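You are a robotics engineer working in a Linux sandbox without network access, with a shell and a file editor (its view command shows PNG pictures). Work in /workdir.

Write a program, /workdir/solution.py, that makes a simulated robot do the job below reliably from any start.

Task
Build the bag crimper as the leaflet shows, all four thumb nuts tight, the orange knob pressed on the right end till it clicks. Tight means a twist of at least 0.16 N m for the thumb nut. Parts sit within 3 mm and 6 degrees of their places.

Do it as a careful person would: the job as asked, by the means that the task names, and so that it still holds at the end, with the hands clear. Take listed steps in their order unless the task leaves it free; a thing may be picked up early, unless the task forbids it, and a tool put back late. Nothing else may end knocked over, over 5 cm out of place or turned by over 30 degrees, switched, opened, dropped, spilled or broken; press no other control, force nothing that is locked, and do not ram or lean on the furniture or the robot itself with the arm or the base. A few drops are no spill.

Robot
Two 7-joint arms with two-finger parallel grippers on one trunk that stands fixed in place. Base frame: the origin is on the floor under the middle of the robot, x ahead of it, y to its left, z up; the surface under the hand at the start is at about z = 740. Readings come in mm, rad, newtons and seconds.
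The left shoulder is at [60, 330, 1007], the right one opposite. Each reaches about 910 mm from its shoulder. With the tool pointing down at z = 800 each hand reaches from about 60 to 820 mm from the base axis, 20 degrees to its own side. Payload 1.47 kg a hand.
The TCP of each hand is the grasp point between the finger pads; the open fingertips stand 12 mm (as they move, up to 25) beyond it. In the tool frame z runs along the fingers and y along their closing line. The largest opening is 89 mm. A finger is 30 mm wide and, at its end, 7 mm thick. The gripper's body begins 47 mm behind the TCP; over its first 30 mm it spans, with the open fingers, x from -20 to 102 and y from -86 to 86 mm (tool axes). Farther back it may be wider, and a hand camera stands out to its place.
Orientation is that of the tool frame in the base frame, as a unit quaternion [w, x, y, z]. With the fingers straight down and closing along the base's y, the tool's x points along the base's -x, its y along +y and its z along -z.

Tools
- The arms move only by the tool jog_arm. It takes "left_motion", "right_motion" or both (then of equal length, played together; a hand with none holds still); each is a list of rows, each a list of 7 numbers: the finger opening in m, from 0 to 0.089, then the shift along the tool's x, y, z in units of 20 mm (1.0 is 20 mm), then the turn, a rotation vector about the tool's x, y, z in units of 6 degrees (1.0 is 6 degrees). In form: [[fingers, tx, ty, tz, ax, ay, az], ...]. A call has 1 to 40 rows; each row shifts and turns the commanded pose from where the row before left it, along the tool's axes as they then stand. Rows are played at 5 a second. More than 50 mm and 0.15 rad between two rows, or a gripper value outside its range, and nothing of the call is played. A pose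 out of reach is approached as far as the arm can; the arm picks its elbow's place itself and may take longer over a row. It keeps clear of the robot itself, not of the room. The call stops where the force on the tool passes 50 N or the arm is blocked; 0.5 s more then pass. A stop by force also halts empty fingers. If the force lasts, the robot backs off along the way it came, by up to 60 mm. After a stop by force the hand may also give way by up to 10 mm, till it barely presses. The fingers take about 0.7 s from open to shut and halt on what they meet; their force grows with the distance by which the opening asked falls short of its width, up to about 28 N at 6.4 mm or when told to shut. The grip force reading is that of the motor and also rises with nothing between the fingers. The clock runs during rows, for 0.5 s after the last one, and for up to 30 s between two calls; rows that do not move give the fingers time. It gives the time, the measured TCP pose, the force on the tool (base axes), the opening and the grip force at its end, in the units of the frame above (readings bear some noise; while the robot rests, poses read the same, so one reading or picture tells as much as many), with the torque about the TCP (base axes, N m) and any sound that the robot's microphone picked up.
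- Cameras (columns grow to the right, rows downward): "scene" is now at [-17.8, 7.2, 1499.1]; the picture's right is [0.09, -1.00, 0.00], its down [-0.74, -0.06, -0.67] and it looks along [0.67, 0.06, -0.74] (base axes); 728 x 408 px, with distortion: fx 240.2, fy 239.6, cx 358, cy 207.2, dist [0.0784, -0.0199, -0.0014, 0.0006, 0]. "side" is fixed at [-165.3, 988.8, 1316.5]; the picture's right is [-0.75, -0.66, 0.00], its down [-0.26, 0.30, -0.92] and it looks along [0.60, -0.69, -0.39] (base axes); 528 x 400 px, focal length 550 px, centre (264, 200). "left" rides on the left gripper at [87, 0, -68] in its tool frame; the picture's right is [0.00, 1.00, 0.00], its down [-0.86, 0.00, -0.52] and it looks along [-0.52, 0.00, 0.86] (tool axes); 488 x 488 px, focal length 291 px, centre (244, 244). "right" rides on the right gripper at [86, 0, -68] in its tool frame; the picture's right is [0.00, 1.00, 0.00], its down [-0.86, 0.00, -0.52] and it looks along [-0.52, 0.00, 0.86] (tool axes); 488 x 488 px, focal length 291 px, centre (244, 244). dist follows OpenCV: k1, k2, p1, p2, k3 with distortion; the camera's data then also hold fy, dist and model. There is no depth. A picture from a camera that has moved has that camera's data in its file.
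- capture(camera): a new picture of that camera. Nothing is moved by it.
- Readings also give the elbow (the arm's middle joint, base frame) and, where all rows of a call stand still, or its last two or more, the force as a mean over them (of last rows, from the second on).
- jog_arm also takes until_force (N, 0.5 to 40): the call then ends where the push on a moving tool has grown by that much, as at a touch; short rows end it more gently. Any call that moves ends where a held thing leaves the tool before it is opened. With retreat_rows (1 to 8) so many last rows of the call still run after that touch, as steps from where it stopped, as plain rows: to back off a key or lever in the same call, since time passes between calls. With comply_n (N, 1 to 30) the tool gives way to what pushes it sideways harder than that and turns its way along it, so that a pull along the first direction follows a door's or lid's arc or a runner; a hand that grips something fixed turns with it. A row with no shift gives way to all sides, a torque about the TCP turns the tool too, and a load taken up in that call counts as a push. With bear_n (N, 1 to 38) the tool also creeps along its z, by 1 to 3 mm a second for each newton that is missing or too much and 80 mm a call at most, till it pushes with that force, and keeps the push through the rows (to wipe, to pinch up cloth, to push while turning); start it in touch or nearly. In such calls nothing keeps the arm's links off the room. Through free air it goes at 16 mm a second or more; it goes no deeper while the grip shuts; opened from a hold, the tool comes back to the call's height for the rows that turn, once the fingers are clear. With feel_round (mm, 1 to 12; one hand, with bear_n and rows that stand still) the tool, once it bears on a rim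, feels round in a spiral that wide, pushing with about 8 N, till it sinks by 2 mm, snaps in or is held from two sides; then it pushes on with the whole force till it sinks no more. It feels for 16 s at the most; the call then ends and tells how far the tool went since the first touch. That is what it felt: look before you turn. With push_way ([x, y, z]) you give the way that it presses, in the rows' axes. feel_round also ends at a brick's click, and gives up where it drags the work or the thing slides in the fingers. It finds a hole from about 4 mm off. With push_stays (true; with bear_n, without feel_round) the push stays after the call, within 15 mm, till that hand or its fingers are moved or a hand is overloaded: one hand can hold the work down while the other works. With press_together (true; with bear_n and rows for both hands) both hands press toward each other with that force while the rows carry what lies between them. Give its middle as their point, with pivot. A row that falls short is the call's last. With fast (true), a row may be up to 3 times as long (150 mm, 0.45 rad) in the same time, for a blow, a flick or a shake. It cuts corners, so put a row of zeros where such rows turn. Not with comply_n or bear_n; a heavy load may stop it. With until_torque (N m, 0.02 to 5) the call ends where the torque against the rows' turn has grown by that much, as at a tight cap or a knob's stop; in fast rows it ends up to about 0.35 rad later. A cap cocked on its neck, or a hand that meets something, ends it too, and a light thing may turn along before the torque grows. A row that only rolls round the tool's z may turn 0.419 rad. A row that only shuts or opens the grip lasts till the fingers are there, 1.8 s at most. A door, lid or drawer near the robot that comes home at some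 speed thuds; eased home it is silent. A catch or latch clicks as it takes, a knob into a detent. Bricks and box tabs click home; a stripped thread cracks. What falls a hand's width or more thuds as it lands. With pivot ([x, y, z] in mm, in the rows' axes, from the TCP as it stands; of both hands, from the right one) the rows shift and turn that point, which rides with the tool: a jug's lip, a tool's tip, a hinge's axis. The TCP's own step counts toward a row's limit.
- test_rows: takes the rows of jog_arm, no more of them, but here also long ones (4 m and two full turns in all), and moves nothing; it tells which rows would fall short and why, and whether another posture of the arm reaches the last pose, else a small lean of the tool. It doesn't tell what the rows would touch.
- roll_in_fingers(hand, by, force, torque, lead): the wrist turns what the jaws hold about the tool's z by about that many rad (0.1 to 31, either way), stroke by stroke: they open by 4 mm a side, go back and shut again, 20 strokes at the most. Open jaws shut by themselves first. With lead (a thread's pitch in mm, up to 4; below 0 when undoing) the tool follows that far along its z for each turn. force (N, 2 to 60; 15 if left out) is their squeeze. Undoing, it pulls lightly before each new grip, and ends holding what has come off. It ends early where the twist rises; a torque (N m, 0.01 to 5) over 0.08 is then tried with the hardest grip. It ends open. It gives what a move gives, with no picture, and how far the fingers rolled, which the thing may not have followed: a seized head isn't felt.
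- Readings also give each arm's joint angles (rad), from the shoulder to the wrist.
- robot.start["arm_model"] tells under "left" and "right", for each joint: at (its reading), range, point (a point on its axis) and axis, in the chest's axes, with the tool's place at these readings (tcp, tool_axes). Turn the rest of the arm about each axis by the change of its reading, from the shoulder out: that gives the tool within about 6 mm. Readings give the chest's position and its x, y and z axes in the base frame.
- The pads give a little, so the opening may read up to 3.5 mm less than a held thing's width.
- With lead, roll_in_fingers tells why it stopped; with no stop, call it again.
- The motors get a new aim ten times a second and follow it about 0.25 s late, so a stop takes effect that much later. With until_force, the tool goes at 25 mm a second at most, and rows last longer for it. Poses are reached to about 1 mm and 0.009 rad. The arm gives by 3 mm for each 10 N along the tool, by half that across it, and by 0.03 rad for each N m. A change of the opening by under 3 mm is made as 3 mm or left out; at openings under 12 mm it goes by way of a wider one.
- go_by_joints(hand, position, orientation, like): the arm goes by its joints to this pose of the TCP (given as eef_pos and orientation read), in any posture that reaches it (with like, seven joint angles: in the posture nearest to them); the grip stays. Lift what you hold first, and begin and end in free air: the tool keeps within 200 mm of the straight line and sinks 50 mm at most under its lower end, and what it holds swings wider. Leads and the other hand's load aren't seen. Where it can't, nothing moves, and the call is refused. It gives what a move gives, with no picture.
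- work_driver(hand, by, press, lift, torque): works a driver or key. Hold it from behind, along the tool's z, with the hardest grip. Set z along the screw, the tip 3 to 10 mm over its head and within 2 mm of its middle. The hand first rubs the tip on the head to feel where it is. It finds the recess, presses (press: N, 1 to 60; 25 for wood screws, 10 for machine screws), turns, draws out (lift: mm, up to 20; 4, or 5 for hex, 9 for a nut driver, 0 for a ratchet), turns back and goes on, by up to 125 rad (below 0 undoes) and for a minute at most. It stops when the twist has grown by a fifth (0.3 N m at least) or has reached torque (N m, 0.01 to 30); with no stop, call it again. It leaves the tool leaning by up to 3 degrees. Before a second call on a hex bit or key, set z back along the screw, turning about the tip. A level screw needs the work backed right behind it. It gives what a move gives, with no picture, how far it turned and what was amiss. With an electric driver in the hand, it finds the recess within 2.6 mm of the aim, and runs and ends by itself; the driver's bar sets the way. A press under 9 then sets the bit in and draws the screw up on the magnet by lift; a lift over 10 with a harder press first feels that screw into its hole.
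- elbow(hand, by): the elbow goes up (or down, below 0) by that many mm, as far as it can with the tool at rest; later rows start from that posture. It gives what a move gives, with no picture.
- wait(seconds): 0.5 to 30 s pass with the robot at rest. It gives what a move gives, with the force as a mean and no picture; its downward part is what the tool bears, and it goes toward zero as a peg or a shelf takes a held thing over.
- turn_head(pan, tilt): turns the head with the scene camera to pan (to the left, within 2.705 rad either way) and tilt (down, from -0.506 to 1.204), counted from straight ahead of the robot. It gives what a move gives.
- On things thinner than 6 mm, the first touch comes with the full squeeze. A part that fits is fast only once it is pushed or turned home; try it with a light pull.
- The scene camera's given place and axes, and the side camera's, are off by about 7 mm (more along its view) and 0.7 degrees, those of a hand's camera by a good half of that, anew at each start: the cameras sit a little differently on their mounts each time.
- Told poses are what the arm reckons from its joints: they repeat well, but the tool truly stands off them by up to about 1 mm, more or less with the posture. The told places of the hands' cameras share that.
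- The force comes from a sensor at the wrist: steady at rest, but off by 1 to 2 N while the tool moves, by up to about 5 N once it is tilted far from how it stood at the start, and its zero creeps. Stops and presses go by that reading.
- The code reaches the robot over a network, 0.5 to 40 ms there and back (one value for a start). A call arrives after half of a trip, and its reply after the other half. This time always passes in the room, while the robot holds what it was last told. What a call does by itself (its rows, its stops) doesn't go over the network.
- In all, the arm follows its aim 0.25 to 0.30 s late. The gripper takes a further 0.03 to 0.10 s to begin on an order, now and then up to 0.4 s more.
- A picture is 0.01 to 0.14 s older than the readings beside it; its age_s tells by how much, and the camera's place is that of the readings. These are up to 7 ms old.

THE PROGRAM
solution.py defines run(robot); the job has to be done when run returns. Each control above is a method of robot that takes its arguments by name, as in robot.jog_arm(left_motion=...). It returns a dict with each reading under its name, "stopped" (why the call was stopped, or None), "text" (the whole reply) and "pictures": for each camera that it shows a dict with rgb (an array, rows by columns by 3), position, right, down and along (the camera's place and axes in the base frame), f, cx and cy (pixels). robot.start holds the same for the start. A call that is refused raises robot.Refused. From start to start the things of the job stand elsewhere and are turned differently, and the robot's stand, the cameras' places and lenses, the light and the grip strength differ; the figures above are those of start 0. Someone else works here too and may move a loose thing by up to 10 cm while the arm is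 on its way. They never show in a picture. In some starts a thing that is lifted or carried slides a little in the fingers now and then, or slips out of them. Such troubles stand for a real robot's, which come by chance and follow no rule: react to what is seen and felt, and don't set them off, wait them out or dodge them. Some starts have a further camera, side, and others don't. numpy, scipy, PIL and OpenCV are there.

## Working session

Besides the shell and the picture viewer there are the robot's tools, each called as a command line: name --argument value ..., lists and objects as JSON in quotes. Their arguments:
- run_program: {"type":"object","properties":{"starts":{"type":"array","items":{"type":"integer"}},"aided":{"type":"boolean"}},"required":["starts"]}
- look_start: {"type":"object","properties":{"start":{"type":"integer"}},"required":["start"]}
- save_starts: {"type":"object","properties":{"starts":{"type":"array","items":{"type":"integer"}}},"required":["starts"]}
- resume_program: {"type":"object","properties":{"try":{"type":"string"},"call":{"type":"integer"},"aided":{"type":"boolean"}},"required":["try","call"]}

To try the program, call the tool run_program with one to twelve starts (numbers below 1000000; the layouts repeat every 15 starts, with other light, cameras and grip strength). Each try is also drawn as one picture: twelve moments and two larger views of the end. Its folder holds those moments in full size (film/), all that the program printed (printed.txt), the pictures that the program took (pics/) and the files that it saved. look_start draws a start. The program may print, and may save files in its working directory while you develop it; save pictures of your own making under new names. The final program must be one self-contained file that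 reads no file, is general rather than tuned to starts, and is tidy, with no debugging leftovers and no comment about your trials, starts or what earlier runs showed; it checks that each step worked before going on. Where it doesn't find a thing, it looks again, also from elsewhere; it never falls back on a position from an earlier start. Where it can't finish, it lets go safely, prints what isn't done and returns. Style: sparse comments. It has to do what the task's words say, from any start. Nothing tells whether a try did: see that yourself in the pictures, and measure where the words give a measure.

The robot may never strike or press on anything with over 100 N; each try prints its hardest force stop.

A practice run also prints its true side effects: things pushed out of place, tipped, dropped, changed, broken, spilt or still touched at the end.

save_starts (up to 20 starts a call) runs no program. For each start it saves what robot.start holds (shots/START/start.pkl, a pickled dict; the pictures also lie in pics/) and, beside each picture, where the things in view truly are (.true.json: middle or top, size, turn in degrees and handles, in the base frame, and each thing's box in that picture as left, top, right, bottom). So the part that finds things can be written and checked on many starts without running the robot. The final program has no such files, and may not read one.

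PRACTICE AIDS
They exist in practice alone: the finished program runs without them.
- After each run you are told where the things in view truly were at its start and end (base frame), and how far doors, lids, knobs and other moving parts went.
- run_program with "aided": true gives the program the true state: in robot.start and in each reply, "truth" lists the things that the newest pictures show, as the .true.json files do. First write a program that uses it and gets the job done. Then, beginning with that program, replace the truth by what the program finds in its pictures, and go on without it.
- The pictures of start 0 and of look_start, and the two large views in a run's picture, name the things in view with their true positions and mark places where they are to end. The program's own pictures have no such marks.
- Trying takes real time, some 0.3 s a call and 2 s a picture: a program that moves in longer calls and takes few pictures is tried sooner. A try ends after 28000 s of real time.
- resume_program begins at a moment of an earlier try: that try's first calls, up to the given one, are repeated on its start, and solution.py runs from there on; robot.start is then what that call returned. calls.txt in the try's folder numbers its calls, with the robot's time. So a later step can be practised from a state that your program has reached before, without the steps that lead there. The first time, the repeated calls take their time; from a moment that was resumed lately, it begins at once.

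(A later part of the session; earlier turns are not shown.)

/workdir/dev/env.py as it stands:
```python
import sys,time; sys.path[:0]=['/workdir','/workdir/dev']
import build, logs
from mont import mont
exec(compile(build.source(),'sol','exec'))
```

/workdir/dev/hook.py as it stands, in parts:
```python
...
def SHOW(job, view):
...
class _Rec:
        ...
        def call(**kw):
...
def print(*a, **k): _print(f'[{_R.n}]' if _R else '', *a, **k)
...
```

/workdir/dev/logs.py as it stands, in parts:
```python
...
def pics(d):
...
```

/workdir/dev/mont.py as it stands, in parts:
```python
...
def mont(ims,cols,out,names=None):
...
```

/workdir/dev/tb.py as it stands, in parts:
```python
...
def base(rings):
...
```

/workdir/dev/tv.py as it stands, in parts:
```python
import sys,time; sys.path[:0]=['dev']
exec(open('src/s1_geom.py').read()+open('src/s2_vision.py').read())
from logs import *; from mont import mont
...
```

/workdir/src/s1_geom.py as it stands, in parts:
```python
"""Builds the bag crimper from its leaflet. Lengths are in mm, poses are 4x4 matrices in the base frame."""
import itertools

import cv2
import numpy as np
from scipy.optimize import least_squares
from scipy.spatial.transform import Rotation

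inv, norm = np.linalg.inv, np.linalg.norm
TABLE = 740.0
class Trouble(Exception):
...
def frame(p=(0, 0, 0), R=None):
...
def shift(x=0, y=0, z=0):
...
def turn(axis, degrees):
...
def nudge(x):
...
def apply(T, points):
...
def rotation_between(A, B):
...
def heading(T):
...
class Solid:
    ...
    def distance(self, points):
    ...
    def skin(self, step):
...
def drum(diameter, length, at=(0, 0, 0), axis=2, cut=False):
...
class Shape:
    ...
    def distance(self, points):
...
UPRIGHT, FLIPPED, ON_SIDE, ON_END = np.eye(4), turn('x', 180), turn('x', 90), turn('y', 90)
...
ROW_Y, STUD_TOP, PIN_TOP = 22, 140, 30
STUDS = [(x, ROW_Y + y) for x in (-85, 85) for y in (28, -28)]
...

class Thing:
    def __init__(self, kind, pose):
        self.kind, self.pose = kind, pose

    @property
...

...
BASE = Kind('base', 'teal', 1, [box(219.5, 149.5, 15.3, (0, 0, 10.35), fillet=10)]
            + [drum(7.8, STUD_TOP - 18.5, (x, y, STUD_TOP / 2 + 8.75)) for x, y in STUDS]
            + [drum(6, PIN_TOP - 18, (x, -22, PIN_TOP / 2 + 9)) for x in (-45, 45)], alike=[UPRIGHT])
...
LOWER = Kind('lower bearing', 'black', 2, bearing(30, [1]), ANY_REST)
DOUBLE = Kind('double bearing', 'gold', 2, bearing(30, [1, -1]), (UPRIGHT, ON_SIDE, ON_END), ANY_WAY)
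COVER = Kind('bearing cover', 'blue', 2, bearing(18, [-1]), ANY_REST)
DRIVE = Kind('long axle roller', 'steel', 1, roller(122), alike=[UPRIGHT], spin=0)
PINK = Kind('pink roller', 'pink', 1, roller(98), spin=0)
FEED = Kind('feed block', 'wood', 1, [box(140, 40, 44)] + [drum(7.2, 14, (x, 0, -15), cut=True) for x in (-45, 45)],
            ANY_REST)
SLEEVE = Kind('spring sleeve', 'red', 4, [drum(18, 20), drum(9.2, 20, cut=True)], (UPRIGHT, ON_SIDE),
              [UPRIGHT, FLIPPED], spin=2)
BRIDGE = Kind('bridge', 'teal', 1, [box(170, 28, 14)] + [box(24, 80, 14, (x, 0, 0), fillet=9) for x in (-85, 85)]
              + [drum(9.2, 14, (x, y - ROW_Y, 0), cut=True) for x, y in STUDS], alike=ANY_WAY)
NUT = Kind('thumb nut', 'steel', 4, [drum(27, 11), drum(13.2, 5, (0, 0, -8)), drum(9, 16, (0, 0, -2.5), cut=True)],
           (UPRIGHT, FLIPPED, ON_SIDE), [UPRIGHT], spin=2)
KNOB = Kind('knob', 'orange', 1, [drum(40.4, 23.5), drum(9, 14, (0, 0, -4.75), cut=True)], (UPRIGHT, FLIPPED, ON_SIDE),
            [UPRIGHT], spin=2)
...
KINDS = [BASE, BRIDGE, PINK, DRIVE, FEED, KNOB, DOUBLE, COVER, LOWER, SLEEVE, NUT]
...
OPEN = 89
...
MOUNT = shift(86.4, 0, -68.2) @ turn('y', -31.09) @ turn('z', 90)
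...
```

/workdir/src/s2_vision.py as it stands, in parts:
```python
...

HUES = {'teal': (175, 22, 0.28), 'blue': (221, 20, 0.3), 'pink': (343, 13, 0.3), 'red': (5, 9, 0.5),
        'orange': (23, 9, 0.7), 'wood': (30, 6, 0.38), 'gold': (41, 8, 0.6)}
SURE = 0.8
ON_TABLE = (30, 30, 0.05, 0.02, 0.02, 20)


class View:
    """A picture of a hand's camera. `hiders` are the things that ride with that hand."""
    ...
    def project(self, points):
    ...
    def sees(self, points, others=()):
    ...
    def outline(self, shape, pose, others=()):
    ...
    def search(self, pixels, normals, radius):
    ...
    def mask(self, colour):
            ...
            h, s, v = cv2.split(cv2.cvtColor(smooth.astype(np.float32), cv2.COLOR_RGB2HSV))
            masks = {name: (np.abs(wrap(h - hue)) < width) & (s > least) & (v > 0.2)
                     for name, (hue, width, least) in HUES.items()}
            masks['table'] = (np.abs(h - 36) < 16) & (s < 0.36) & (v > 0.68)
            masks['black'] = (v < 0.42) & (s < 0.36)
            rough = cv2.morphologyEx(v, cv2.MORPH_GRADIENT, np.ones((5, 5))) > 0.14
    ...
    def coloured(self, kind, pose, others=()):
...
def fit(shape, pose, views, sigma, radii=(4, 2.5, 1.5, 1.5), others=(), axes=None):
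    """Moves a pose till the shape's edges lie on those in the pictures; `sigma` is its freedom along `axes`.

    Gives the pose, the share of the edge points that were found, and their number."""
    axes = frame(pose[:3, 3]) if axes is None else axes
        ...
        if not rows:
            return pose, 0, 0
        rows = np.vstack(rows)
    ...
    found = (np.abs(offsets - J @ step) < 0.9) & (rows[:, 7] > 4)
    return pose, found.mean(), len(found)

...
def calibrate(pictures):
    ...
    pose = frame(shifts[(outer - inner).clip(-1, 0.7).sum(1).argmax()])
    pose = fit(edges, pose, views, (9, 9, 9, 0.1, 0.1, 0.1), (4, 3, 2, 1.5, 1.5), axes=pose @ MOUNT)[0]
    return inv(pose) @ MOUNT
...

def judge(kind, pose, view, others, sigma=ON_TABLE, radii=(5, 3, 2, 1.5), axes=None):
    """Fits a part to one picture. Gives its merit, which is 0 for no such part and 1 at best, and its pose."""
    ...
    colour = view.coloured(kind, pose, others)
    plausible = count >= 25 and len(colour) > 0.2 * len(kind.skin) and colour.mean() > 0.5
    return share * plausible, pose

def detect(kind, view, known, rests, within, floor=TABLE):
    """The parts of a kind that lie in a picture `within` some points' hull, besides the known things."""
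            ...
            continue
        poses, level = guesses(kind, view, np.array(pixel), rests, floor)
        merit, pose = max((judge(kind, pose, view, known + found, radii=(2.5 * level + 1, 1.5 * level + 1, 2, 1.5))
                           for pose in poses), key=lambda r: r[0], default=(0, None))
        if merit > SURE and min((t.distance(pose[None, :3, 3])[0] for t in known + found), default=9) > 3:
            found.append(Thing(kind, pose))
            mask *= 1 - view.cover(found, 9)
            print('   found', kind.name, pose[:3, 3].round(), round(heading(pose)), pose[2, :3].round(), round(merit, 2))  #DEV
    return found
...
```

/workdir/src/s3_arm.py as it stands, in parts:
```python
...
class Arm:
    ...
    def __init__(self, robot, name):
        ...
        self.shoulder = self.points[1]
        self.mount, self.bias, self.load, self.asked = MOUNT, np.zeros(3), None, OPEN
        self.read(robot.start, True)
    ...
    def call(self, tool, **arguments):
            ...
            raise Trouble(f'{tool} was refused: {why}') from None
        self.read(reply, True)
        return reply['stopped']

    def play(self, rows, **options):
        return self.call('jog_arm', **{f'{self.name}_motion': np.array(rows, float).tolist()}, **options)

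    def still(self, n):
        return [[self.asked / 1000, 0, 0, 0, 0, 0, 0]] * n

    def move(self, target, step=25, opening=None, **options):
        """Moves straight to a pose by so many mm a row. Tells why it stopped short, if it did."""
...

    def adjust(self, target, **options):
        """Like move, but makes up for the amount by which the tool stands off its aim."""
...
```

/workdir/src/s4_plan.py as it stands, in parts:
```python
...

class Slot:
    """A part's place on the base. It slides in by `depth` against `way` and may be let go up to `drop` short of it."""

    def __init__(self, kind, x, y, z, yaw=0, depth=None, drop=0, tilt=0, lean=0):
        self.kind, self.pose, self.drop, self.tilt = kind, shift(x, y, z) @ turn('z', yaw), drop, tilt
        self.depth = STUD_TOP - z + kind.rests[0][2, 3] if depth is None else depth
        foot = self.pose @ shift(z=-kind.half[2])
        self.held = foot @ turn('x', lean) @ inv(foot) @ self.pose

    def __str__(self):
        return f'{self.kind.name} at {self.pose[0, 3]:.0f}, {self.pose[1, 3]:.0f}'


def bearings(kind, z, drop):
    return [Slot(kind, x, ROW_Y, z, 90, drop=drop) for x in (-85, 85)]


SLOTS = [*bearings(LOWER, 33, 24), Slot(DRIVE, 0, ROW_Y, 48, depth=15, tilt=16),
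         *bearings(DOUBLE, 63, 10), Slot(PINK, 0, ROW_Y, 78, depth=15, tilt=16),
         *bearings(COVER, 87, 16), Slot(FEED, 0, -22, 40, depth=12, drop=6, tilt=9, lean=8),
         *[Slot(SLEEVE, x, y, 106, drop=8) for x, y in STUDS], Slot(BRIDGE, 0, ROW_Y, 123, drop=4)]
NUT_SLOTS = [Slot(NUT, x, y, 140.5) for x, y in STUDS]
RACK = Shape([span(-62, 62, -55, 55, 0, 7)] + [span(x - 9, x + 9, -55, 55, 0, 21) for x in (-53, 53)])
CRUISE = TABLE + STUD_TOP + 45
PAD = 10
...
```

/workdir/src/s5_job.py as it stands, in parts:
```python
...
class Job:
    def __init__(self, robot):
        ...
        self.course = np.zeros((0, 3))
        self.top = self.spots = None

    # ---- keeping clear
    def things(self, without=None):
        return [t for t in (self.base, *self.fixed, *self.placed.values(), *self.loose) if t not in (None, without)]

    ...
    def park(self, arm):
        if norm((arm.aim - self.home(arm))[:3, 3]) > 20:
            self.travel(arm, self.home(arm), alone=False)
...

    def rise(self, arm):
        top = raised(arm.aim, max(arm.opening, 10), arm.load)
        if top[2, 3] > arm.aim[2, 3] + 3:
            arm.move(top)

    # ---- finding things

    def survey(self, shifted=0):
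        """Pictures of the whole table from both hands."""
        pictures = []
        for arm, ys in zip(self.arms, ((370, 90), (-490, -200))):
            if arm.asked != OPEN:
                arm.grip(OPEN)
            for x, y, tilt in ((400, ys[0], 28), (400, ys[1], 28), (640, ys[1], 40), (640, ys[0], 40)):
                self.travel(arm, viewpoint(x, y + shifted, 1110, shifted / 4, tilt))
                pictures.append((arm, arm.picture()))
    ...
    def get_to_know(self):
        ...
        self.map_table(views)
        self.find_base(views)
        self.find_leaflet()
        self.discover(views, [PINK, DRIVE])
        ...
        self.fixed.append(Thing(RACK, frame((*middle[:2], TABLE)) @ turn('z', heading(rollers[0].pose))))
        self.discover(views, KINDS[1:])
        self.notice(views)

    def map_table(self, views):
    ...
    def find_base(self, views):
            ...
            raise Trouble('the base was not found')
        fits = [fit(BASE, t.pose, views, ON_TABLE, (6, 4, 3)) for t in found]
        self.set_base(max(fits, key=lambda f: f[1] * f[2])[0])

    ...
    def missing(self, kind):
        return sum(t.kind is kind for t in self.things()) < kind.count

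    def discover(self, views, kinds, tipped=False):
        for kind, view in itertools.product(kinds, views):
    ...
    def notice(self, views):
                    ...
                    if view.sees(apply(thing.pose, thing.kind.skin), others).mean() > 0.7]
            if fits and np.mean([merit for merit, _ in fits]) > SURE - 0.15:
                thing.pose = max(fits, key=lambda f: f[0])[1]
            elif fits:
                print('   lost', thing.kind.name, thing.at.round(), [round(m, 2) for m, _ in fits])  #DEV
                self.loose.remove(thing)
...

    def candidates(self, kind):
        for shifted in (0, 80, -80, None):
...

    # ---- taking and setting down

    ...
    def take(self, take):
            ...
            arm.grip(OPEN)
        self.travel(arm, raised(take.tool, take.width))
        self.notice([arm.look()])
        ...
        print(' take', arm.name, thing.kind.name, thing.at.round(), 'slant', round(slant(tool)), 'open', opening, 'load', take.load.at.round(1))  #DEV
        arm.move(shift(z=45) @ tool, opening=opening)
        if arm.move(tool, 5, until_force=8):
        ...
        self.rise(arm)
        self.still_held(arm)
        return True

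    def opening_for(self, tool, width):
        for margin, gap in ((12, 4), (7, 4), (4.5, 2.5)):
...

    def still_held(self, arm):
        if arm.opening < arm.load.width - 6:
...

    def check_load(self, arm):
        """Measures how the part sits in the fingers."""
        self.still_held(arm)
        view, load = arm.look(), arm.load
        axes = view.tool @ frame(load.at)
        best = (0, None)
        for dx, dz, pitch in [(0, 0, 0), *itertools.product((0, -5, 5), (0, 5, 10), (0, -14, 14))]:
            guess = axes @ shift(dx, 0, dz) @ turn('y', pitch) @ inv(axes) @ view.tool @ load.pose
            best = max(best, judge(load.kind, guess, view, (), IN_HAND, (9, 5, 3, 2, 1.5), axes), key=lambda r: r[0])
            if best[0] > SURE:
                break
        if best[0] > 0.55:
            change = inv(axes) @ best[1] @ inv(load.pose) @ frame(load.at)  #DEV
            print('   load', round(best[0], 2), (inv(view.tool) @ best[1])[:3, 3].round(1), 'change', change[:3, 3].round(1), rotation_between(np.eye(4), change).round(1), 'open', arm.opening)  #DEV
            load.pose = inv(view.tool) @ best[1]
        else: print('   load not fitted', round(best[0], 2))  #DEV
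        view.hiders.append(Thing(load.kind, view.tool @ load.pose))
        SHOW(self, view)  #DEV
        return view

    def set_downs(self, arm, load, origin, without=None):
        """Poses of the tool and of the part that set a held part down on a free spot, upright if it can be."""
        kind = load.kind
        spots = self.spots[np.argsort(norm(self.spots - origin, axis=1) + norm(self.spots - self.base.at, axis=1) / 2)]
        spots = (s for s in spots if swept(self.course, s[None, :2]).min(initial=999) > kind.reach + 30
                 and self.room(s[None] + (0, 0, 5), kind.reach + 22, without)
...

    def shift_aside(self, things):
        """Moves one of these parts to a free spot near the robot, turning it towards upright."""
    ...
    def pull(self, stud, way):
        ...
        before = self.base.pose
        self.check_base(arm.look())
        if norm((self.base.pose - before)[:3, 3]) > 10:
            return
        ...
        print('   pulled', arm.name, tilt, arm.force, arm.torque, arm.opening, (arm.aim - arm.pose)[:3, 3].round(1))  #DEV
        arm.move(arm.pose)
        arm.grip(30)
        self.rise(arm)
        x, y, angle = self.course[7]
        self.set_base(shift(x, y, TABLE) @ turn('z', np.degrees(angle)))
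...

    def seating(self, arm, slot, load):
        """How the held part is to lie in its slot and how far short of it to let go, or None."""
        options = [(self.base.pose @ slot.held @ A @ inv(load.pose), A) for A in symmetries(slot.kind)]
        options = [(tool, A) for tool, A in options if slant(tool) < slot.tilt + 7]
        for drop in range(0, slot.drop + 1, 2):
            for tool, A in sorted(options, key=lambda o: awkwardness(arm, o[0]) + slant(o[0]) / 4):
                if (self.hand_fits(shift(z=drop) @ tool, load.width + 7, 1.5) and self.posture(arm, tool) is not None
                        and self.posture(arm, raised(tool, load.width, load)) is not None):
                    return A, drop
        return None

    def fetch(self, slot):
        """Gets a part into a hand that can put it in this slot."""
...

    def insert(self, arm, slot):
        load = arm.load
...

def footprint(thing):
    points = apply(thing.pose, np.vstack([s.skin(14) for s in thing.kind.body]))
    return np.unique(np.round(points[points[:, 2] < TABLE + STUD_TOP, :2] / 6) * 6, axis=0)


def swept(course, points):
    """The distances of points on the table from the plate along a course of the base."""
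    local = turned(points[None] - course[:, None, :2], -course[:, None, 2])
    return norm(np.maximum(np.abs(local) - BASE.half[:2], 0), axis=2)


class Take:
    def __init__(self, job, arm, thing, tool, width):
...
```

```bash
cd /workdir && python - <<'E'
s=open('src/s1_geom.py').read()
s=s.replace("[drum(18, 20), drum(9.2, 20, cut=True)]","[drum(17.7, 19.5), drum(9.8, 19.5, cut=True)]")
s=s.replace('''class Thing:
    def __init__(self, kind, pose):
        self.kind, self.pose = kind, pose
''','''class Thing:
    def __init__(self, kind, pose, width=None):
        self.kind, self.pose, self.width = kind, pose, width
''')
open('src/s1_geom.py','w').write(s)

s=open('src/s2_vision.py').read()
s=s.replace("'blue': (221, 20, 0.3)","'blue': (221, 20, 0.22)").replace("'orange': (23, 9, 0.7)","'orange': (21, 7, 0.58)").replace("'gold': (41, 8, 0.6)","'gold': (43, 9, 0.55)")
s=s.replace("(s > least) & (v > 0.2)","(s > least) & (v > 0.12)").replace("masks['black'] = (v < 0.42)","masks['black'] = (v < 0.48)")
s=s.replace("colour.mean() > 0.5","colour.mean() > 0.3")
open('src/s2_vision.py','w').write(s)

s=open('src/s3_arm.py').read()
s=s.replace('''        self.read(reply, True)
        return reply['stopped']
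''','''        self.read(reply, True)
        stopped = reply['stopped']
        if self.load and ('left the tool' in (stopped or '') or self.opening < self.load.width - 6):
            name, self.load = self.load.kind.name, None
            print('   SLIP', tool, self.pose[:3, 3].round(), self.opening, stopped)  #DEV
            raise Trouble(f'the {name} slipped out')
        return stopped
''')
s=s.replace("self.mount, self.bias, self.load, self.asked = MOUNT, np.zeros(3), None, OPEN","self.mount, self.bias, self.load, self.asked, self.busy = MOUNT, np.zeros(3), None, OPEN, False")
a=s.index('    def move(self'); b=s.index('    def adjust')
s=s[:a]+'''    def rows(self, start, target, step):
        way, spin = (target - start)[:3, 3], start[:3, :3].T @ rotation_between(start, target)
        n = int(max(norm(way) / step, norm(spin) / 6)) + 1
        return [[self.asked / 1000, *(way @ (start @ nudge([0, 0, 0, *spin * i / n]))[:3, :3] / n / 20), *spin / n / 6]
                for i in range(n)]

    def move(self, target, step=25, opening=None, via=None, **options):
        """Moves straight to a pose by so many mm a row, after going slowly to `via`. Tells why it stopped short."""
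        self.asked = self.asked if opening is None else opening
        rows = self.rows(self.aim, target, step) if via is None else self.rows(self.aim, via, 8) + self.rows(via, target, step)
        for i in range(0, len(rows), 40):
            stopped = self.play(rows[i:i + 40], **options)
            if stopped:
                print('   stop', stopped[:70], self.force, (target - self.pose)[:3, 3].round(1))  #DEV
                return stopped
        self.aim = target
        return None

'''+s[b:]
open('src/s3_arm.py','w').write(s)

s=open('src/s4_plan.py').read()
a=s.index('class Slot:'); b=s.index('RACK =')
s=s[:a]+'''class Slot:
    """A part's place on the base. It slides in by `depth` and may be let go up to `drop` short of it."""

    def __init__(self, kind, x, y, z, turned=UPRIGHT, depth=None, drop=0, tilt=0, lean=0):
        self.kind, self.pose, self.drop, self.tilt = kind, shift(x, y, z) @ turned, drop, tilt
        self.depth = STUD_TOP - z + kind.rests[0][2, 3] if depth is None else depth
        foot = self.pose @ shift(z=-kind.half[2])
        self.held = foot @ turn('x', lean) @ inv(foot) @ self.pose

    def __str__(self):
        return f'{self.kind.name} at {self.pose[0, 3]:.0f}, {self.pose[1, 3]:.0f}'


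def bearings(kind, z, drop):
    return [Slot(kind, x, ROW_Y, z, turn('z', 90), drop=drop) for x in (-85, 85)]


SLOTS = [*bearings(LOWER, 33, 24), Slot(DRIVE, 0, ROW_Y, 48, depth=15, tilt=16),
         *bearings(DOUBLE, 63, 10), Slot(PINK, 0, ROW_Y, 78, depth=15, tilt=16),
         *bearings(COVER, 87, 16), Slot(FEED, 0, -22, 40, depth=12, drop=6, tilt=9, lean=8),
         *[Slot(SLEEVE, x, y, 106, drop=8) for x, y in STUDS], Slot(BRIDGE, 0, ROW_Y, 123, drop=4),
         *[Slot(NUT, x, y, 140.5) for x, y in STUDS], Slot(KNOB, 119.75, ROW_Y, 48, ON_END, depth=14, tilt=61)]
HANDOVER = np.array([340, 0, TABLE])
'''+s[b:]
s+='''

def footprint(thing):
    points = apply(thing.pose, np.vstack([s.skin(14) for s in thing.kind.body]))
    return np.unique(np.round(points[points[:, 2] < TABLE + STUD_TOP, :2] / 6) * 6, axis=0)


def swept(course, points):
    """The distances of points on the table from the plate along a course of the base."""
    local = turned(points[None] - course[:, None, :2], -course[:, None, 2])
    return norm(np.maximum(np.abs(local) - BASE.half[:2], 0), axis=2)
'''
open('src/s4_plan.py','w').write(s)
E
cat > /tmp/edit.py <<'E'
s=open('/workdir/src/s5_job.py').read()
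def sub(a,b,new):
    global s
    i=s.index(a); j=s.index(b,i) if b else len(s)
    s=s[:i]+new+s[j:]
def rep(a,b):
    global s
    assert a in s, a
    s=s.replace(a,b)
rep("if norm((arm.aim - self.home(arm))[:3, 3]) > 20:","if not arm.busy and norm((arm.aim - self.home(arm))[:3, 3]) > 20:")
sub("    def rise(self","    # ---- finding",'''    def rise(self, arm):
        clear = shift(z=24) @ arm.aim
        top = raised(arm.aim, max(arm.opening, 10), arm.load)
        if top[2, 3] > clear[2, 3]:
            arm.move(top, via=clear)
        elif top[2, 3] > arm.aim[2, 3] + 3:
            arm.move(top, 8)

''')
rep("if fits and np.mean([merit for merit, _ in fits]) > SURE - 0.15:","if fits and np.percentile([merit for merit, _ in fits], 70) > SURE - 0.15:")
rep("[round(m, 2) for m, _ in fits]","np.round([m for m, _ in fits], 2)")
sub("    def candidates(self","    # ---- taking",'''    def search(self, found):
        """Looks over the whole table, from other places each time, till found() holds."""
        for shifted in (0, 80, -80):
            if not found():
                self.notice([View(picture, OPEN, arm.mount) for arm, picture in self.survey(shifted)])

    def candidates(self, kind):
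        def lying():
            return [t for t in self.loose if t.kind is kind]
        self.search(lying)
        if not lying():
            raise Trouble(f'no {kind.name} was found')
        return lying()

''')
rep('''        if arm.asked != OPEN:
            arm.grip(OPEN)
        self.travel(arm, raised(take.tool''','''        self.travel(arm, raised(take.tool''')
sub("        arm.move(shift(z=45) @ tool, opening=opening)","    def opening_for",'''        arm.move(shift(z=35) @ tool, opening=opening)
        if arm.move(tool, 5, until_force=8) and arm.pose[2, 3] > tool[2, 3] + 4:
            raise Trouble(f'the fingers met something at the {thing.kind.name}')
        arm.grip(0)
        if not take.width - 4 < arm.opening < take.width + 3:
            raise Trouble(f'the {thing.kind.name} is not between the pads')
        self.loose.remove(thing)
        arm.load = take.load
        self.rise(arm)
        return True

''')
sub("    def still_held","    def set_downs",'''    def check_load(self, arm):
        """Measures how the part sits in the fingers."""
        view, load = arm.look(), arm.load
        axes, view.finger_margin = view.tool @ frame(load.at), 0.4
        pose, share, _ = fit(load.kind, view.tool @ load.pose, [view], AS_TAKEN, (5, 3, 2, 1.5, 1.5), axes=axes)
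        first = share  #DEV
        for dx, dz, pitch in itertools.product((0, -5, 5), (0, 5, 10), (0, -14, 14)):
            if share > SURE - 0.05:
                break
            guess = axes @ shift(dx, 0, dz) @ turn('y', pitch) @ inv(axes) @ view.tool @ load.pose
            slid = fit(load.kind, guess, [view], SLID, (9, 5, 3, 2, 1.5), axes=axes)
            if slid[1] > share + 0.1 and slid[2] > 25:
                pose, share, _ = slid
        if share > 0.55:
            change = inv(axes) @ pose @ inv(load.pose) @ frame(load.at)  #DEV
            print('   load', round(first, 2), round(share, 2), 'change', change[:3, 3].round(1), rotation_between(np.eye(4), change).round(1), 'open', arm.opening)  #DEV
            load.pose = inv(view.tool) @ pose
        else: print('   load not fitted', round(share, 2))  #DEV
        view.finger_margin = 2.5
        view.hiders.append(Thing(load.kind, view.tool @ load.pose))
        SHOW(self, view)  #DEV
        return view

''')
rep("        kind = load.kind\n        spots =","        kind = load.kind\n        origin = HANDOVER if kind is KNOB and not len(self.course) else origin\n        spots =")
sub("        self.still_held(arm)\n        arm.move(shift(z=20)","    def shift_aside",'''        arm.move(shift(z=12) @ tool)
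        arm.move(shift(z=-3) @ tool, 2, until_force=3)
        self.loose.append(Thing(load.kind, tool @ load.pose))
        self.let_go(arm, 10)

    def let_go(self, arm, slack):
        opening, arm.load = min(OPEN, arm.opening + slack), None
        arm.grip(opening)
        self.rise(arm)

''')
rep('''        arm.move(arm.pose)
        arm.grip(30)
        self.rise(arm)
''','''        arm.move(arm.pose)
        self.let_go(arm, 22)
''')
rep('''        arm.grip(OPEN)
        self.check_base(arm.look())
        print('   base',''','''        self.check_base(arm.look())
        print('   base',''')
sub("    def seating(self","    def fetch",'''    def seating(self, arm, slot, load):
        """How the held part is to lie in its slot and how far short of it to let go, or None."""
        options = [(self.base.pose @ slot.held @ A @ inv(load.pose), A) for A in symmetries(slot.kind)]
        options = [(tool, A) for tool, A in options if slant(tool) < slot.tilt + 7 and abs(tool[2, 1]) < 0.17]
        for drop in range(0, slot.drop + 1, 2):
            for tool, A in sorted(options, key=lambda o: awkwardness(arm, o[0]) + slant(o[0]) / 4):
                if (self.hand_fits(shift(z=drop) @ tool, load.width + 7, 1.5) and self.posture(arm, tool) is not None
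                        and self.posture(arm, raised(tool, load.width, load)) is not None):
                    return A, drop
        return None

''')
sub("    def insert(self",None,'''    def hover(self, arm, slot, out):
        """Brings the held part to `out` from its slot. Gives the tool's pose with the part home, and the drop."""
        load, seating = arm.load, self.seating(arm, slot, arm.load)
        if seating is None:
            raise Trouble(f'the {slot} cannot be reached')

        def before():
            return self.base.pose @ out @ slot.held @ seating[0] @ inv(load.pose)
        self.travel(arm, raised(before(), load.width, load))
        self.check_base(self.check_load(arm))
        for _ in range(3):
            arm.adjust(before())
            self.check_base(self.check_load(arm))
            print('   off', (before() - arm.pose)[:3, 3].round(1), rotation_between(arm.pose, before()).round(1), 'drop', seating[1])  #DEV
            if norm((before() - arm.pose)[:3, 3]) < 4:
                return before(), seating[1]
        raise Trouble(f'the {slot} could not be lined up')

    def insert(self, arm, slot):
        above, drop = self.hover(arm, slot, shift(z=slot.depth + 8))
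        seat, goal = above[2, 3] - slot.depth - 8, drop or -3

        def height():
            return arm.pose[2, 3] - seat
        stopped = arm.adjust(shift(z=max(goal - slot.depth, -21) - 8) @ above, step=2, until_force=5)
        for _ in range(4):
            if height() < drop + 3.5 and (stopped or height() < goal + 1.5):
                print('   down', arm.force, round(height(), 1))  #DEV
                return
            if stopped:
                print('   caught at', round(height(), 1), 'of', slot.depth)  #DEV
                stopped = arm.play(arm.still(2), bear_n=8, feel_round=4) or height() < drop + 3.5
                print('   felt', (arm.pose - above)[:2, 3].round(1), round(height(), 1), arm.force, SAY(arm))  #DEV
            elif height() > drop + 12:
                stopped = arm.move(shift(z=drop + 5 - height()) @ arm.aim, 5, until_force=8)
            if not stopped:
                stopped = arm.move(shift(z=goal - height()) @ arm.aim, 2 if height() < 20 else 5, until_force=4)
        raise Trouble(f'the {slot} did not go in')

    def screw_on(self, arm, slot):
        above, _ = self.hover(arm, slot, shift(z=slot.depth + 8))
        arm.adjust(shift(z=-14) @ above, step=2, until_force=4)
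        print('   on stud', (arm.pose - above)[:3, 3].round(1), arm.force)  #DEV
        arm.load = None
        for _ in range(4):
            stopped = arm.call('roll_in_fingers', hand=arm.name, by=31, lead=PITCH, torque=0.25)
            print('   rolled', (arm.pose - above)[:3, 3].round(1), arm.force, arm.torque, stopped, SAY(arm))  #DEV
            if stopped:
                break
        arm.asked = arm.opening

    def hold_down(self, arm):
        """Takes hold of the bridge, so that the base stays put."""
        bridge = next(t for t in self.placed.values() if t.kind is BRIDGE)
        for _, tool, width in sorted(grips(bridge), key=lambda g: g[0]):
            away = (tool[:3, 0] @ self.base.pose[:3, 0]) < -0.5
            if away and self.hand_fits(tool, width + 14, 2) and self.posture(arm, tool) is not None:
                break
        else:
            raise Trouble('the base cannot be held')
        self.travel(arm, raised(tool, width))
        on_base = inv(self.base.pose) @ tool
        self.check_base(arm.look())
        tool = self.base.pose @ on_base
        arm.move(shift(z=30) @ tool, opening=width + 14)
        if arm.move(tool, 5, until_force=8) and arm.pose[2, 3] > tool[2, 3] + 4:
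            raise Trouble('the fingers met something at the bridge')
        arm.grip(0)
        arm.busy = True

    def press_on(self, arm, slot):
        self.hold_down(self.other(arm))
        before, _ = self.hover(arm, slot, shift(x=slot.depth + 12))
        inward = -self.base.pose[:3, 0]
        arm.adjust(frame(inward * 32) @ before, step=2, until_force=5)
        print('   touch', (arm.pose - before)[:3, 3].round(1), arm.force, SAY(arm))  #DEV
        arm.play(arm.still(2), bear_n=30, feel_round=3, push_way=(inward @ arm.aim[:3, :3]).tolist())
        print('   pressed', (arm.pose - before)[:3, 3].round(1), arm.force, SAY(arm))  #DEV
        self.check_load(arm)
        arm.load = None
        arm.grip(60)
        arm.move(frame(inward * -20) @ arm.aim)

    def release(self, arm):
        arm.busy = False
        self.let_go(arm, 7)

    def install(self, slot):
        print('SLOT', slot)  #DEV
        self.bring_base()
        arm = self.fetch(slot)
        {NUT: self.screw_on, KNOB: self.press_on}.get(slot.kind, self.insert)(arm, slot)
        for hand in (arm, self.other(arm)):
            if hand is arm or hand.busy:
                self.release(hand)
        self.placed[slot] = Thing(slot.kind, self.base.pose @ slot.pose)
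        view = arm.look()
        self.check_base(view)
        merit, pose = judge(slot.kind, self.placed[slot].pose, view, self.things(self.placed[slot]), (1, 1, 3, 1, 1, 1))
        print('   seated', round(merit, 2), (inv(self.base.pose) @ pose - slot.pose)[:3, 3].round(1))  #DEV

    def recover(self):
        """Frees both hands and finds what may have fallen."""
        for arm in sorted(self.arms, key=lambda arm: arm.busy):
            if arm.load:
                self.rise(arm)
            elif arm.busy or norm((arm.aim - self.home(arm))[:3, 3]) > 20:
                self.release(arm)
                arm.grip(OPEN)
                self.notice([arm.look()])
        for arm in self.arms:
            if arm.load:
                self.set_down(arm)

    def attempt(self, step, *arguments):
        """Runs a step; if it goes wrong, tidies up. Tells whether it worked."""
        for job in (lambda: step(*arguments), self.recover, self.recover, self.recover):
            try:
                job()
                return job != self.recover
            except Trouble as trouble:
                print(trouble)
        raise Trouble('the hands could not be freed')

    def build(self):
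        self.get_to_know()
        for slot in SLOTS:
            if not any(self.attempt(self.install, slot) for _ in range(3)):
                raise Trouble(f'the {slot} is not in place')
        for arm in self.arms:
            self.park(arm)


AS_TAKEN = (0.7, 0.1, 1, 0.1, 1.5, 0.3)
SLID = (10, 0.1, 10, 0.1, 10, 0.3)
BASE_PLAY = (30, 30, 1, 0.2, 0.2, 20)
PITCH = 1.25


class Take:
    def __init__(self, job, arm, thing, tool, width):
        self.job, self.arm, self.thing, self.tool, self.width = job, arm, thing, tool, width
        self.load = Thing(thing.kind, inv(tool) @ thing.pose, width)

    def possible(self):
        job, arm = self.job, self.arm
        return (arm.solve(self.tool) is not None and job.opening_for(self.tool, self.width) is not None
                and job.posture(arm, self.tool) is not None
                and job.posture(arm, raised(self.tool, self.width, self.load)) is not None)


def run(robot):
    job = Job(robot)
    try:
        job.build()
    except Trouble as trouble:
        print('Not done:', trouble)
''')
open('/workdir/src/s5_job.py','w').write(s)
E
python /tmp/edit.py && cat >> dev/hook.py <<'E'
def SAY(arm):
    return ' | '.join(l for l in arm.text.splitlines() if not l.startswith(('left_', 'right_', 'chest', 'head')) and 'joints allow' not in l)[:400]
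E
python - <<'E'
import pickle,glob
for n in range(15):
    s=pickle.load(open(f'/workdir/shots/{n}/start.pkl','rb')); print(n,s['left_eef_pos'],end='; ')
E
```

```text
0 [404.7, 225.0, 1069.7]; 1 [437.1, 151.9, 1004.0]; 2 [432.7, 163.8, 1052.7]; 3 [423.6, 186.0, 1012.4]; 4 [415.8, 203.4, 1088.4]; 5 [469.7, 254.3, 988.8]; 6 [429.2, 172.9, 1011.2]; 7 [417.4, 200.3, 1029.0]; 8 [419.0, 196.3, 1051.7]; 9 [409.0, 335.6, 1062.6]; 10 [457.0, 73.2, 984.0]; 11 [417.0, 201.7, 1059.5]; 12 [430.9, 170.0, 1039.9]; 13 [429.0, 173.4, 1018.3]; 14 [442.8, 135.3, 985.6]; 
```

```bash
cd /workdir && cat > dev/x6.py <<'E'
_run0=run
def run(robot):
    if robot.start['left_eef_pos'][0]==409.0: SLOTS[:]=[s for s in SLOTS if s.kind is NUT][:2]
    _run0(robot)
E
(python dev/replay.py 009_start9 | cut -c1-120 | sed -n 7,40p) & (python dev/replay.py 009_start14 | cut -c1-120| sed -n 7,40p > /tmp/o14); wait; cat /tmp/o14
```

```text
[22]    found pink roller [ 644. -342.  764.] 172 [-0. -0.  1.] 0.86
[22]    found long axle roller [ 650. -278.  764.] 172 [ 0. -0.  1.] 0.85
[22]    found bridge [ 835. -492.  747.] 66 [ 0. -0.  1.] 0.99
[22]    found feed block [ 374. -272.  762.] 169 [-0.  0.  1.] 0.99
[22]    found knob [ 434. -462.  752.] 0 [ 0. -0.  1.] 0.91
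[22]    found double bearing [555. 132. 755.] 94 [0. 0. 1.] 0.8
[22]    found double bearing [455. 298. 755.] 85 [0. 0. 1.] 0.82
[22]    found bearing cover [539. 355. 749.] 20 [0. 0. 1.] 0.89
[22]    found lower bearing [466. 106. 755.] 146 [-0. -0.  1.] 0.89
[22]    found lower bearing [430. -81. 755.] 10 [0. 0. 1.] 0.99
[22]    found spring sleeve [409. -41. 750.] 0 [-0. -0.  1.] 0.83
[22]    found thumb nut [653. 148. 751.] 0 [-0.  0.  1.] 0.82
[22]    found thumb nut [632. 318. 750.] 0 [-0. -0.  1.] 0.84
[22]    found thumb nut [711. 266. 750.] 0 [-0.  0.  1.] 0.83
[22]    found bearing cover [623. 427. 749.] -82 [0. 1. 0.] 0.86
[22]    found spring sleeve [494. 415. 749.] 169 [-0.  1.  0.] 0.81
[22] SLOT lower bearing at -85, 22
[22]  pulls [[85.0, -6.0], [-85.0, 50.0]] [[-161.0, -24.0], [-80.0, 27.0]] end [463.84 -79.02  -1.81] ['lower bearing', 
[24]    lost spring sleeve [413. -38. 750.] [0.58]
[24]    found spring sleeve [410. -40. 750.] 0 [0. 0. 1.] 1.0
[24]  pulls [[85.0, -6.0], [-85.0, 50.0]] [[-161.0, -24.0], [-80.0, 27.0]] end [463.84 -79.02  -1.81] ['lower bearing', 
[25] REPLAY DIVERGED at 25 jog_arm go_by_joints
[25] END sim 59.2 real 30 cpu 29
[18]    found base [ 657. -208.  740.] -90 [-0. -0.  1.] 0.92
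[22] leaflet 137 170 [ 862. -243.  869.] [ 0.86 -0.01 -0.52] [-180. -176.  210.  213.] 238.46109254550402
[22]    found pink roller [ 592. -483.  764.] 16 [ 0. -0.  1.] 0.81
[22]    found long axle roller [ 572. -421.  764.] -161 [ 0. -0.  1.] 0.88
[22]    found bridge [ 708. -653.  747.] 82 [-0. -0.  1.] 1.0
[22]    found feed block [ 505. -269.  762.] 96 [-0. -0.  1.] 0.89
[22]    found knob [ 573. -650.  752.] 0 [0. 0. 1.] 0.91
[22]    found double bearing [564. 146. 755.] 151 [-0.  0.  1.] 0.96
[22]    found double bearing [ 763. -174.  755.] 88 [-0. -0.  1.] 0.99
[22]    found bearing cover [ 451. -148.  749.] 166 [-0.  0.  1.] 0.98
[22]    found bearing cover [299. -89. 749.] 28 [0. 0. 1.] 1.0
[22]    found lower bearing [796.  92. 755.] 101 [ 0. -0.  1.] 0.98
[22]    found lower bearing [ 413. -319.  755.] 49 [-0.  0.  1.] 0.97
[22]    found spring sleeve [657. -45. 750.] 0 [-0. -0.  1.] 0.92
[22]    found spring sleeve [ 531. -162.  750.] 0 [ 0. -0.  1.] 0.96
[22]    found spring sleeve [597.  65. 750.] 0 [ 0. -0.  1.] 0.92
[22]    found spring sleeve [489. -91. 750.] 0 [ 0. -0.  1.] 0.99
[22]    found thumb nut [447. 224. 750.] 0 [-0.  0.  1.] 0.93
[22]    found thumb nut [852. 264. 750.] 0 [0. 0. 1.] 0.87
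[22]    found thumb nut [674.  47. 750.] 0 [0. 0. 1.] 0.9
[22]    found thumb nut [818. 162. 751.] 0 [-0. -0.  1.] 0.81
[22] SLOT lower bearing at -85, 22
[22]  pulls [[85.0, 50.0], [85.0, -6.0]] [[-32.0, 155.0], [-148.0, 48.0]] end [510.28 -26.56  -1.92] ['bearing cover', '
[24]  take right spring sleeve [487. -91. 750.] slant 0 open 41.7 load [-0.   0.  18.2]
[29] REPLAY DIVERGED at 29 jog_arm capture
[29] END sim 59.2 real 20 cpu 20
```

```bash
cd /workdir && cat > dev/t7.py <<'E'
exec(open('/workdir/dev/env.py').read())
import json
P=logs.pics('/workdir/runs/009_start9')
M={a:calibrate([p for i,c,p,r in P if c==a][:4]) for a in ('left','right')}
V=[View(p,OPEN,M[c]) for i,c,p,r in P[:4]]
ims=[]
for kind,at in ((COVER,(623,427)),(SLEEVE,(494,415)),(DOUBLE,(555,132)),(NUT,(653,148))):
  for v in V:
    pt=np.array([[*at,750.]])
    if not v.sees(pt)[0]: continue
    px=v.project(pt)[0]; out=[]
    for rest in kind.rests:
        poses,level=guesses(kind,v,px,[rest],TABLE)
        m,pose=max((judge(kind,p,v,[],radii=(2.5*level+1,1.5*level+1,2,1.5)) for p in poses),key=lambda r:r[0],default=(0,None))
        out.append(round(float(m),2))
        if rest is kind.rests[0] and pose is not None:
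            k=4;im=cv2.resize(np.uint8(v.image),None,fx=k,fy=k,interpolation=cv2.INTER_CUBIC)
            for u in v.outline(kind,pose)[1]:
                x,y=np.int32(np.round((u+.5)*k-.5)); im[y,x]=(0,255,0)
            x,y=np.int32(px*k).clip(130,488*k-130); ims.append(im[y-130:y+130,x-130:x+130])
    print(kind.name,px.round(),round(norm(pt-v.eye)),out)
mont(ims,6,'/workdir/pics/v.png')
E
python dev/t7.py
```

```text
 bearing cover [190.  38.] 421 [0.69, 0.57, 0.48, 0.47]
 bearing cover [191. 306.] 360 [0.79, 0.81, 0.86, 0.76]
 spring sleeve [202. 150.] 369 [0.78, 0.71]
 spring sleeve [199. 423.] 388 [0.75, 0.81]
 double bearing [440.  97.] 451 [0.81, 0.46, 0.54]
 double bearing [204.  98.] 389 [0.8, 0.55, 0.59]
 double bearing [203. 365.] 369 [0.91, 0.56, 0.55]
 thumb nut [429.  11.] 485 [0.82, 0.5, 0.66]
 thumb nut [189.  12.] 439 [0.75, 0.69, 0.63]
 thumb nut [191. 280.] 360 [0.64, 0.0, 0.58]
 thumb nut [421. 279.] 417 [0.8, 0.58, 0.64]
```

View /workdir/pics/v.png

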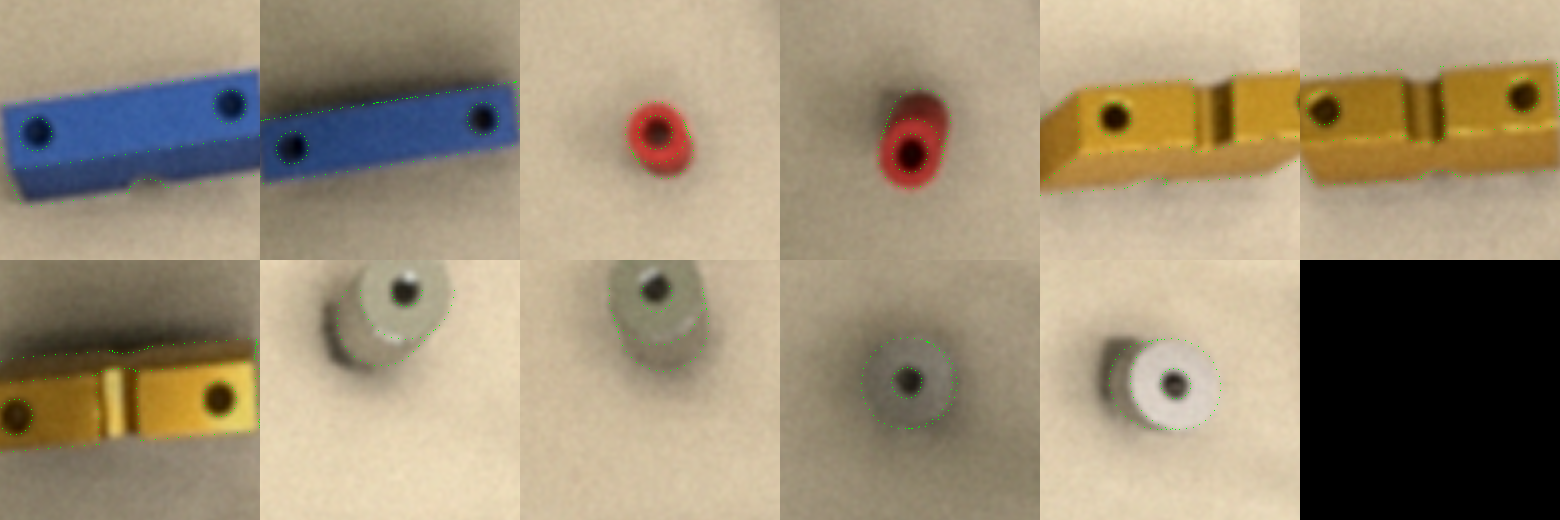

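```bash
cd /workdir && cat > /tmp/ed.py <<'E'
class Ed:
    def __init__(s,f): s.f='/workdir/src/'+f; s.s=open(s.f).read()
    def sub(s,a,b,new):
        i=s.s.index(a); j=s.s.index(b,i) if b else len(s.s); s.s=s.s[:i]+new+s.s[j:]; return s
    def rep(s,a,b):
        assert a in s.s, a
        s.s=s.s.replace(a,b); return s
    def save(s): open(s.f,'w').write(s.s)
E
cp /tmp/ed.py dev/ed.py; cat > /tmp/e.py <<'E'
from ed import Ed
e=Ed('s1_geom.py'); e.rep("import itertools\n","import itertools\nfrom collections import namedtuple\n").rep("from scipy.optimize import least_squares\n","").save()
e=Ed('s2_vision.py')
e.rep("SURE = 0.8\n","SURE, LIKELY = 0.8, 0.7\n")
e.rep("class View:",'''class Match(namedtuple('Match', 'pose share count')):
    """A fitted pose, the share of its edge points that the pictures bear out, and their number."""

    @property
    def weight(self):
        return self.count * (self.share - 0.55) if self.share > 0.55 else self.share - 1


NO_MATCH = Match(None, 0, 0)


class View:''')
e.rep('''`sigma` is its freedom along `axes`.

    Gives the pose, the share of the edge points that were found, and their number."""''','''`sigma` is its freedom along `axes`."""''')
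e.rep("return pose, 0, 0","return Match(pose, 0, 0)").rep("return pose, found.mean(), len(found)","return Match(pose, found.mean(), len(found))")
e.rep("axes=pose @ MOUNT)[0]","axes=pose @ MOUNT).pose")
e.sub("def judge(","def detect(",'''def judge(kind, pose, view, others, sigma=ON_TABLE, radii=(5, 3, 2, 1.5)):
    """Fits a part to one picture; the match counts only if enough of the part shows, in its colour."""
    match = fit(kind, pose, [view], sigma, radii, others)
    colour = view.coloured(kind, match.pose, others)
    plausible = match.count >= 25 and len(colour) > 0.2 * len(kind.skin) and colour.mean() > 0.3
    return match if plausible else Match(match.pose, 0, 0)


def best_of(matches):
    return max(matches, key=lambda match: match.weight, default=NO_MATCH)


def locate(kind, view, pixel, rests, others, floor):
    poses, level = guesses(kind, view, np.array(pixel), rests, floor)
    return best_of(judge(kind, pose, view, others, radii=(2.5 * level + 1, 1.5 * level + 1, 2, 1.5)) for pose in poses)


''')
e.sub("        poses, level = guesses(kind, view, np.array(pixel), rests, floor)\n        merit","            found.append",'''        pose, share, _ = locate(kind, view, pixel, rests, known + found, floor)
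        if share > LIKELY and min((t.distance(pose[None, :3, 3])[0] for t in known + found), default=9) > 3:
''')
e.rep("round(merit, 2))  #DEV","round(share, 2))  #DEV").save()
e=Ed('s5_job.py')
e.rep("self.top = self.spots = None","self.top = self.spots = None\n        self.tumbled = set()")
e.rep('''        self.discover(views, KINDS[1:])
        self.notice(views)
''','''        self.discover(views, KINDS[1:])
        self.notice(views)
''')
e.rep('''        fits = [fit(BASE, t.pose, views, ON_TABLE, (6, 4, 3)) for t in found]
        self.set_base(max(fits, key=lambda f: f[1] * f[2])[0])''','''        fits = [fit(BASE, t.pose, views, ON_TABLE, (6, 4, 3)) for t in found]
        self.set_base(max(fits, key=lambda f: f.share * f.count).pose)''')
e.sub("    def discover(","    def search(",'''    def discover(self, views, kinds):
        for kind, view in itertools.product(kinds, views):
            self.loose += detect(kind, view, self.things(), kind.rests if kind in self.tumbled else kind.rests[:1], self.top)

    def notice(self, views):
        """Brings the list of loose parts up to date with new pictures."""
        for thing in list(self.loose):
            others = self.things(thing)
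            fits = [judge(thing.kind, thing.pose, view, others) for view in views
                    if view.sees(apply(thing.pose, thing.kind.skin), others).mean() > 0.7]
            if fits and np.percentile([match.share for match in fits], 70) > LIKELY - 0.08:
                thing.pose = best_of(fits).pose
            elif fits:
                print('   lost', thing.kind.name, thing.at.round(), np.round([m.share for m in fits], 2))  #DEV
                self.loose.remove(thing)
        self.discover(views, [kind for kind in KINDS if self.missing(kind)])
        for view in views: SHOW(self, view)  #DEV

''')
e.rep('''        self.search(lying)
''','''        self.search(kind, lying)
''').rep("def search(self, found)","def search(self, kind, found)").rep('''self.survey(shifted)])

    def cand''','''self.survey(shifted)])
                if not found():
                    self.tumbled.add(kind)

    def cand''')
e.sub("        best = (0, None)\n        for dx, dy, yaw","        else:\n            self.find_base",'''        best = NO_MATCH
        for dx, dy, yaw in [(0, 0, 0), *itertools.product((0, -16, 16), (0, -16, 16), (0, -9, 9))]:
            guess = frame((*self.base.at[:2], TABLE)) @ turn('z', heading(self.base.pose) + yaw) @ shift(dx, dy)
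            parts = [Thing(slot.kind, guess @ slot.pose) for slot in self.placed]
            radii = (6, 4, 2.5, 1.5, 1.5) if best is NO_MATCH else (16, 10, 6, 4, 2.5, 1.5, 1.5)
            best = best_of([judge(BASE, guess, view, others + parts, BASE_PLAY, radii), best])
            if best.share > SURE - 0.05:
                break
        print('   base fit', round(best.share, 2), best.count, best.pose[:3, 3].round(1), rotation_between(turn('z', heading(best.pose)), best.pose)[:2].round(2), round(heading(best.pose), 2))  #DEV
        if best.share > 0.62:
            self.set_base(best.pose)
''')
e.rep('''        merit, pose = judge(slot''','''        pose, merit, _ = judge(slot''')
e.rep('''            except Trouble as trouble:
                print(trouble)
''','''            except Trouble as trouble:
                print(trouble)
                self.tumbled |= {kind for kind in KINDS if self.missing(kind)}
''')
e.rep("return [t for t in (self.base, *self.fixed","return [t for t in (self.base, *self.fixed")
e.rep('''        return sum(t.kind is kind for t in self.things()) < kind.count''','''        return sum(t.kind is kind for t in self.things() + [arm.load for arm in self.arms if arm.load]) < kind.count''')
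e.save()
E
PYTHONPATH=dev python /tmp/e.py && python dev/replay.py 009_start9 | cut -c1-120 | sed -n 7,40p; python build.py dev/x6.py
```

```text
[22] leaflet 154 176 [863. -54. 862.] [ 0.87  0.02 -0.49] [-203. -203.  196.  200.] 226.37168477539063
[22]    found pink roller [ 644. -342.  764.] 172 [-0. -0.  1.] 0.86
[22]    found long axle roller [ 650. -278.  764.] -7 [0. 0. 1.] 0.74
[22]    found bridge [ 835. -492.  747.] 66 [ 0. -0.  1.] 0.99
[22]    found feed block [ 374. -272.  762.] 169 [-0.  0.  1.] 0.99
[22]    found feed block [ 479. -751.  762.] 96 [0. 0. 1.] 0.71
[22]    found feed block [ 563. -747.  762.] 119 [ 0. -0.  1.] 0.75
[22]    found feed block [ 581. -701.  762.] 179 [-0. -0.  1.] 0.7
[22]    found knob [ 434. -462.  752.] 0 [ 0. -0.  1.] 0.91
[22]    found double bearing [553. 134. 755.] 96 [-0. -0.  1.] 0.79
[22]    found double bearing [455. 298. 755.] 85 [0. 0. 1.] 0.82
[22]    found bearing cover [537. 353. 749.] 19 [ 0. -0.  1.] 0.77
[22]    found bearing cover [623. 427. 749.] 98 [-0.  0.  1.] 0.78
[22]    found lower bearing [464. 108. 755.] 145 [0. 0. 1.] 0.74
[22]    found lower bearing [427. -83. 755.] 10 [ 0. -0.  1.] 0.7
[22]    found spring sleeve [491. 413. 750.] 0 [0. 0. 1.] 0.79
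[22]    found spring sleeve [446. 188. 750.] 0 [ 0. -0.  1.] 0.78
[22]    found spring sleeve [409. -41. 750.] 0 [-0. -0.  1.] 0.83
[22]    found spring sleeve [731. 432. 750.] 0 [0. 0. 1.] 0.74
[22]    found thumb nut [653. 148. 751.] 0 [-0.  0.  1.] 0.82
[22]    found thumb nut [628. 318. 750.] 0 [0. 0. 1.] 0.71
[22]    found thumb nut [685. 320. 750.] 0 [-0. -0.  1.] 0.78
[22]    found thumb nut [711. 266. 750.] 0 [-0.  0.  1.] 0.83
[22] SLOT lower bearing at -85, 22
[22]  pulls [[85.0, -6.0], [-85.0, 50.0]] [[-161.0, -24.0], [-80.0, 27.0]] end [463.83 -79.    -1.81] ['lower bearing', 
[24]    lost spring sleeve [413. -38. 750.] [0.58]
[24]    found spring sleeve [410. -40. 750.] 0 [0. 0. 1.] 1.0
[24]  pulls [[85.0, -6.0], [-85.0, 50.0]] [[-161.0, -24.0], [-80.0, 27.0]] end [463.83 -79.    -1.81] ['lower bearing', 
[25] REPLAY DIVERGED at 25 jog_arm go_by_joints
[25] END sim 59.2 real 15 cpu 15
1419 lines
```

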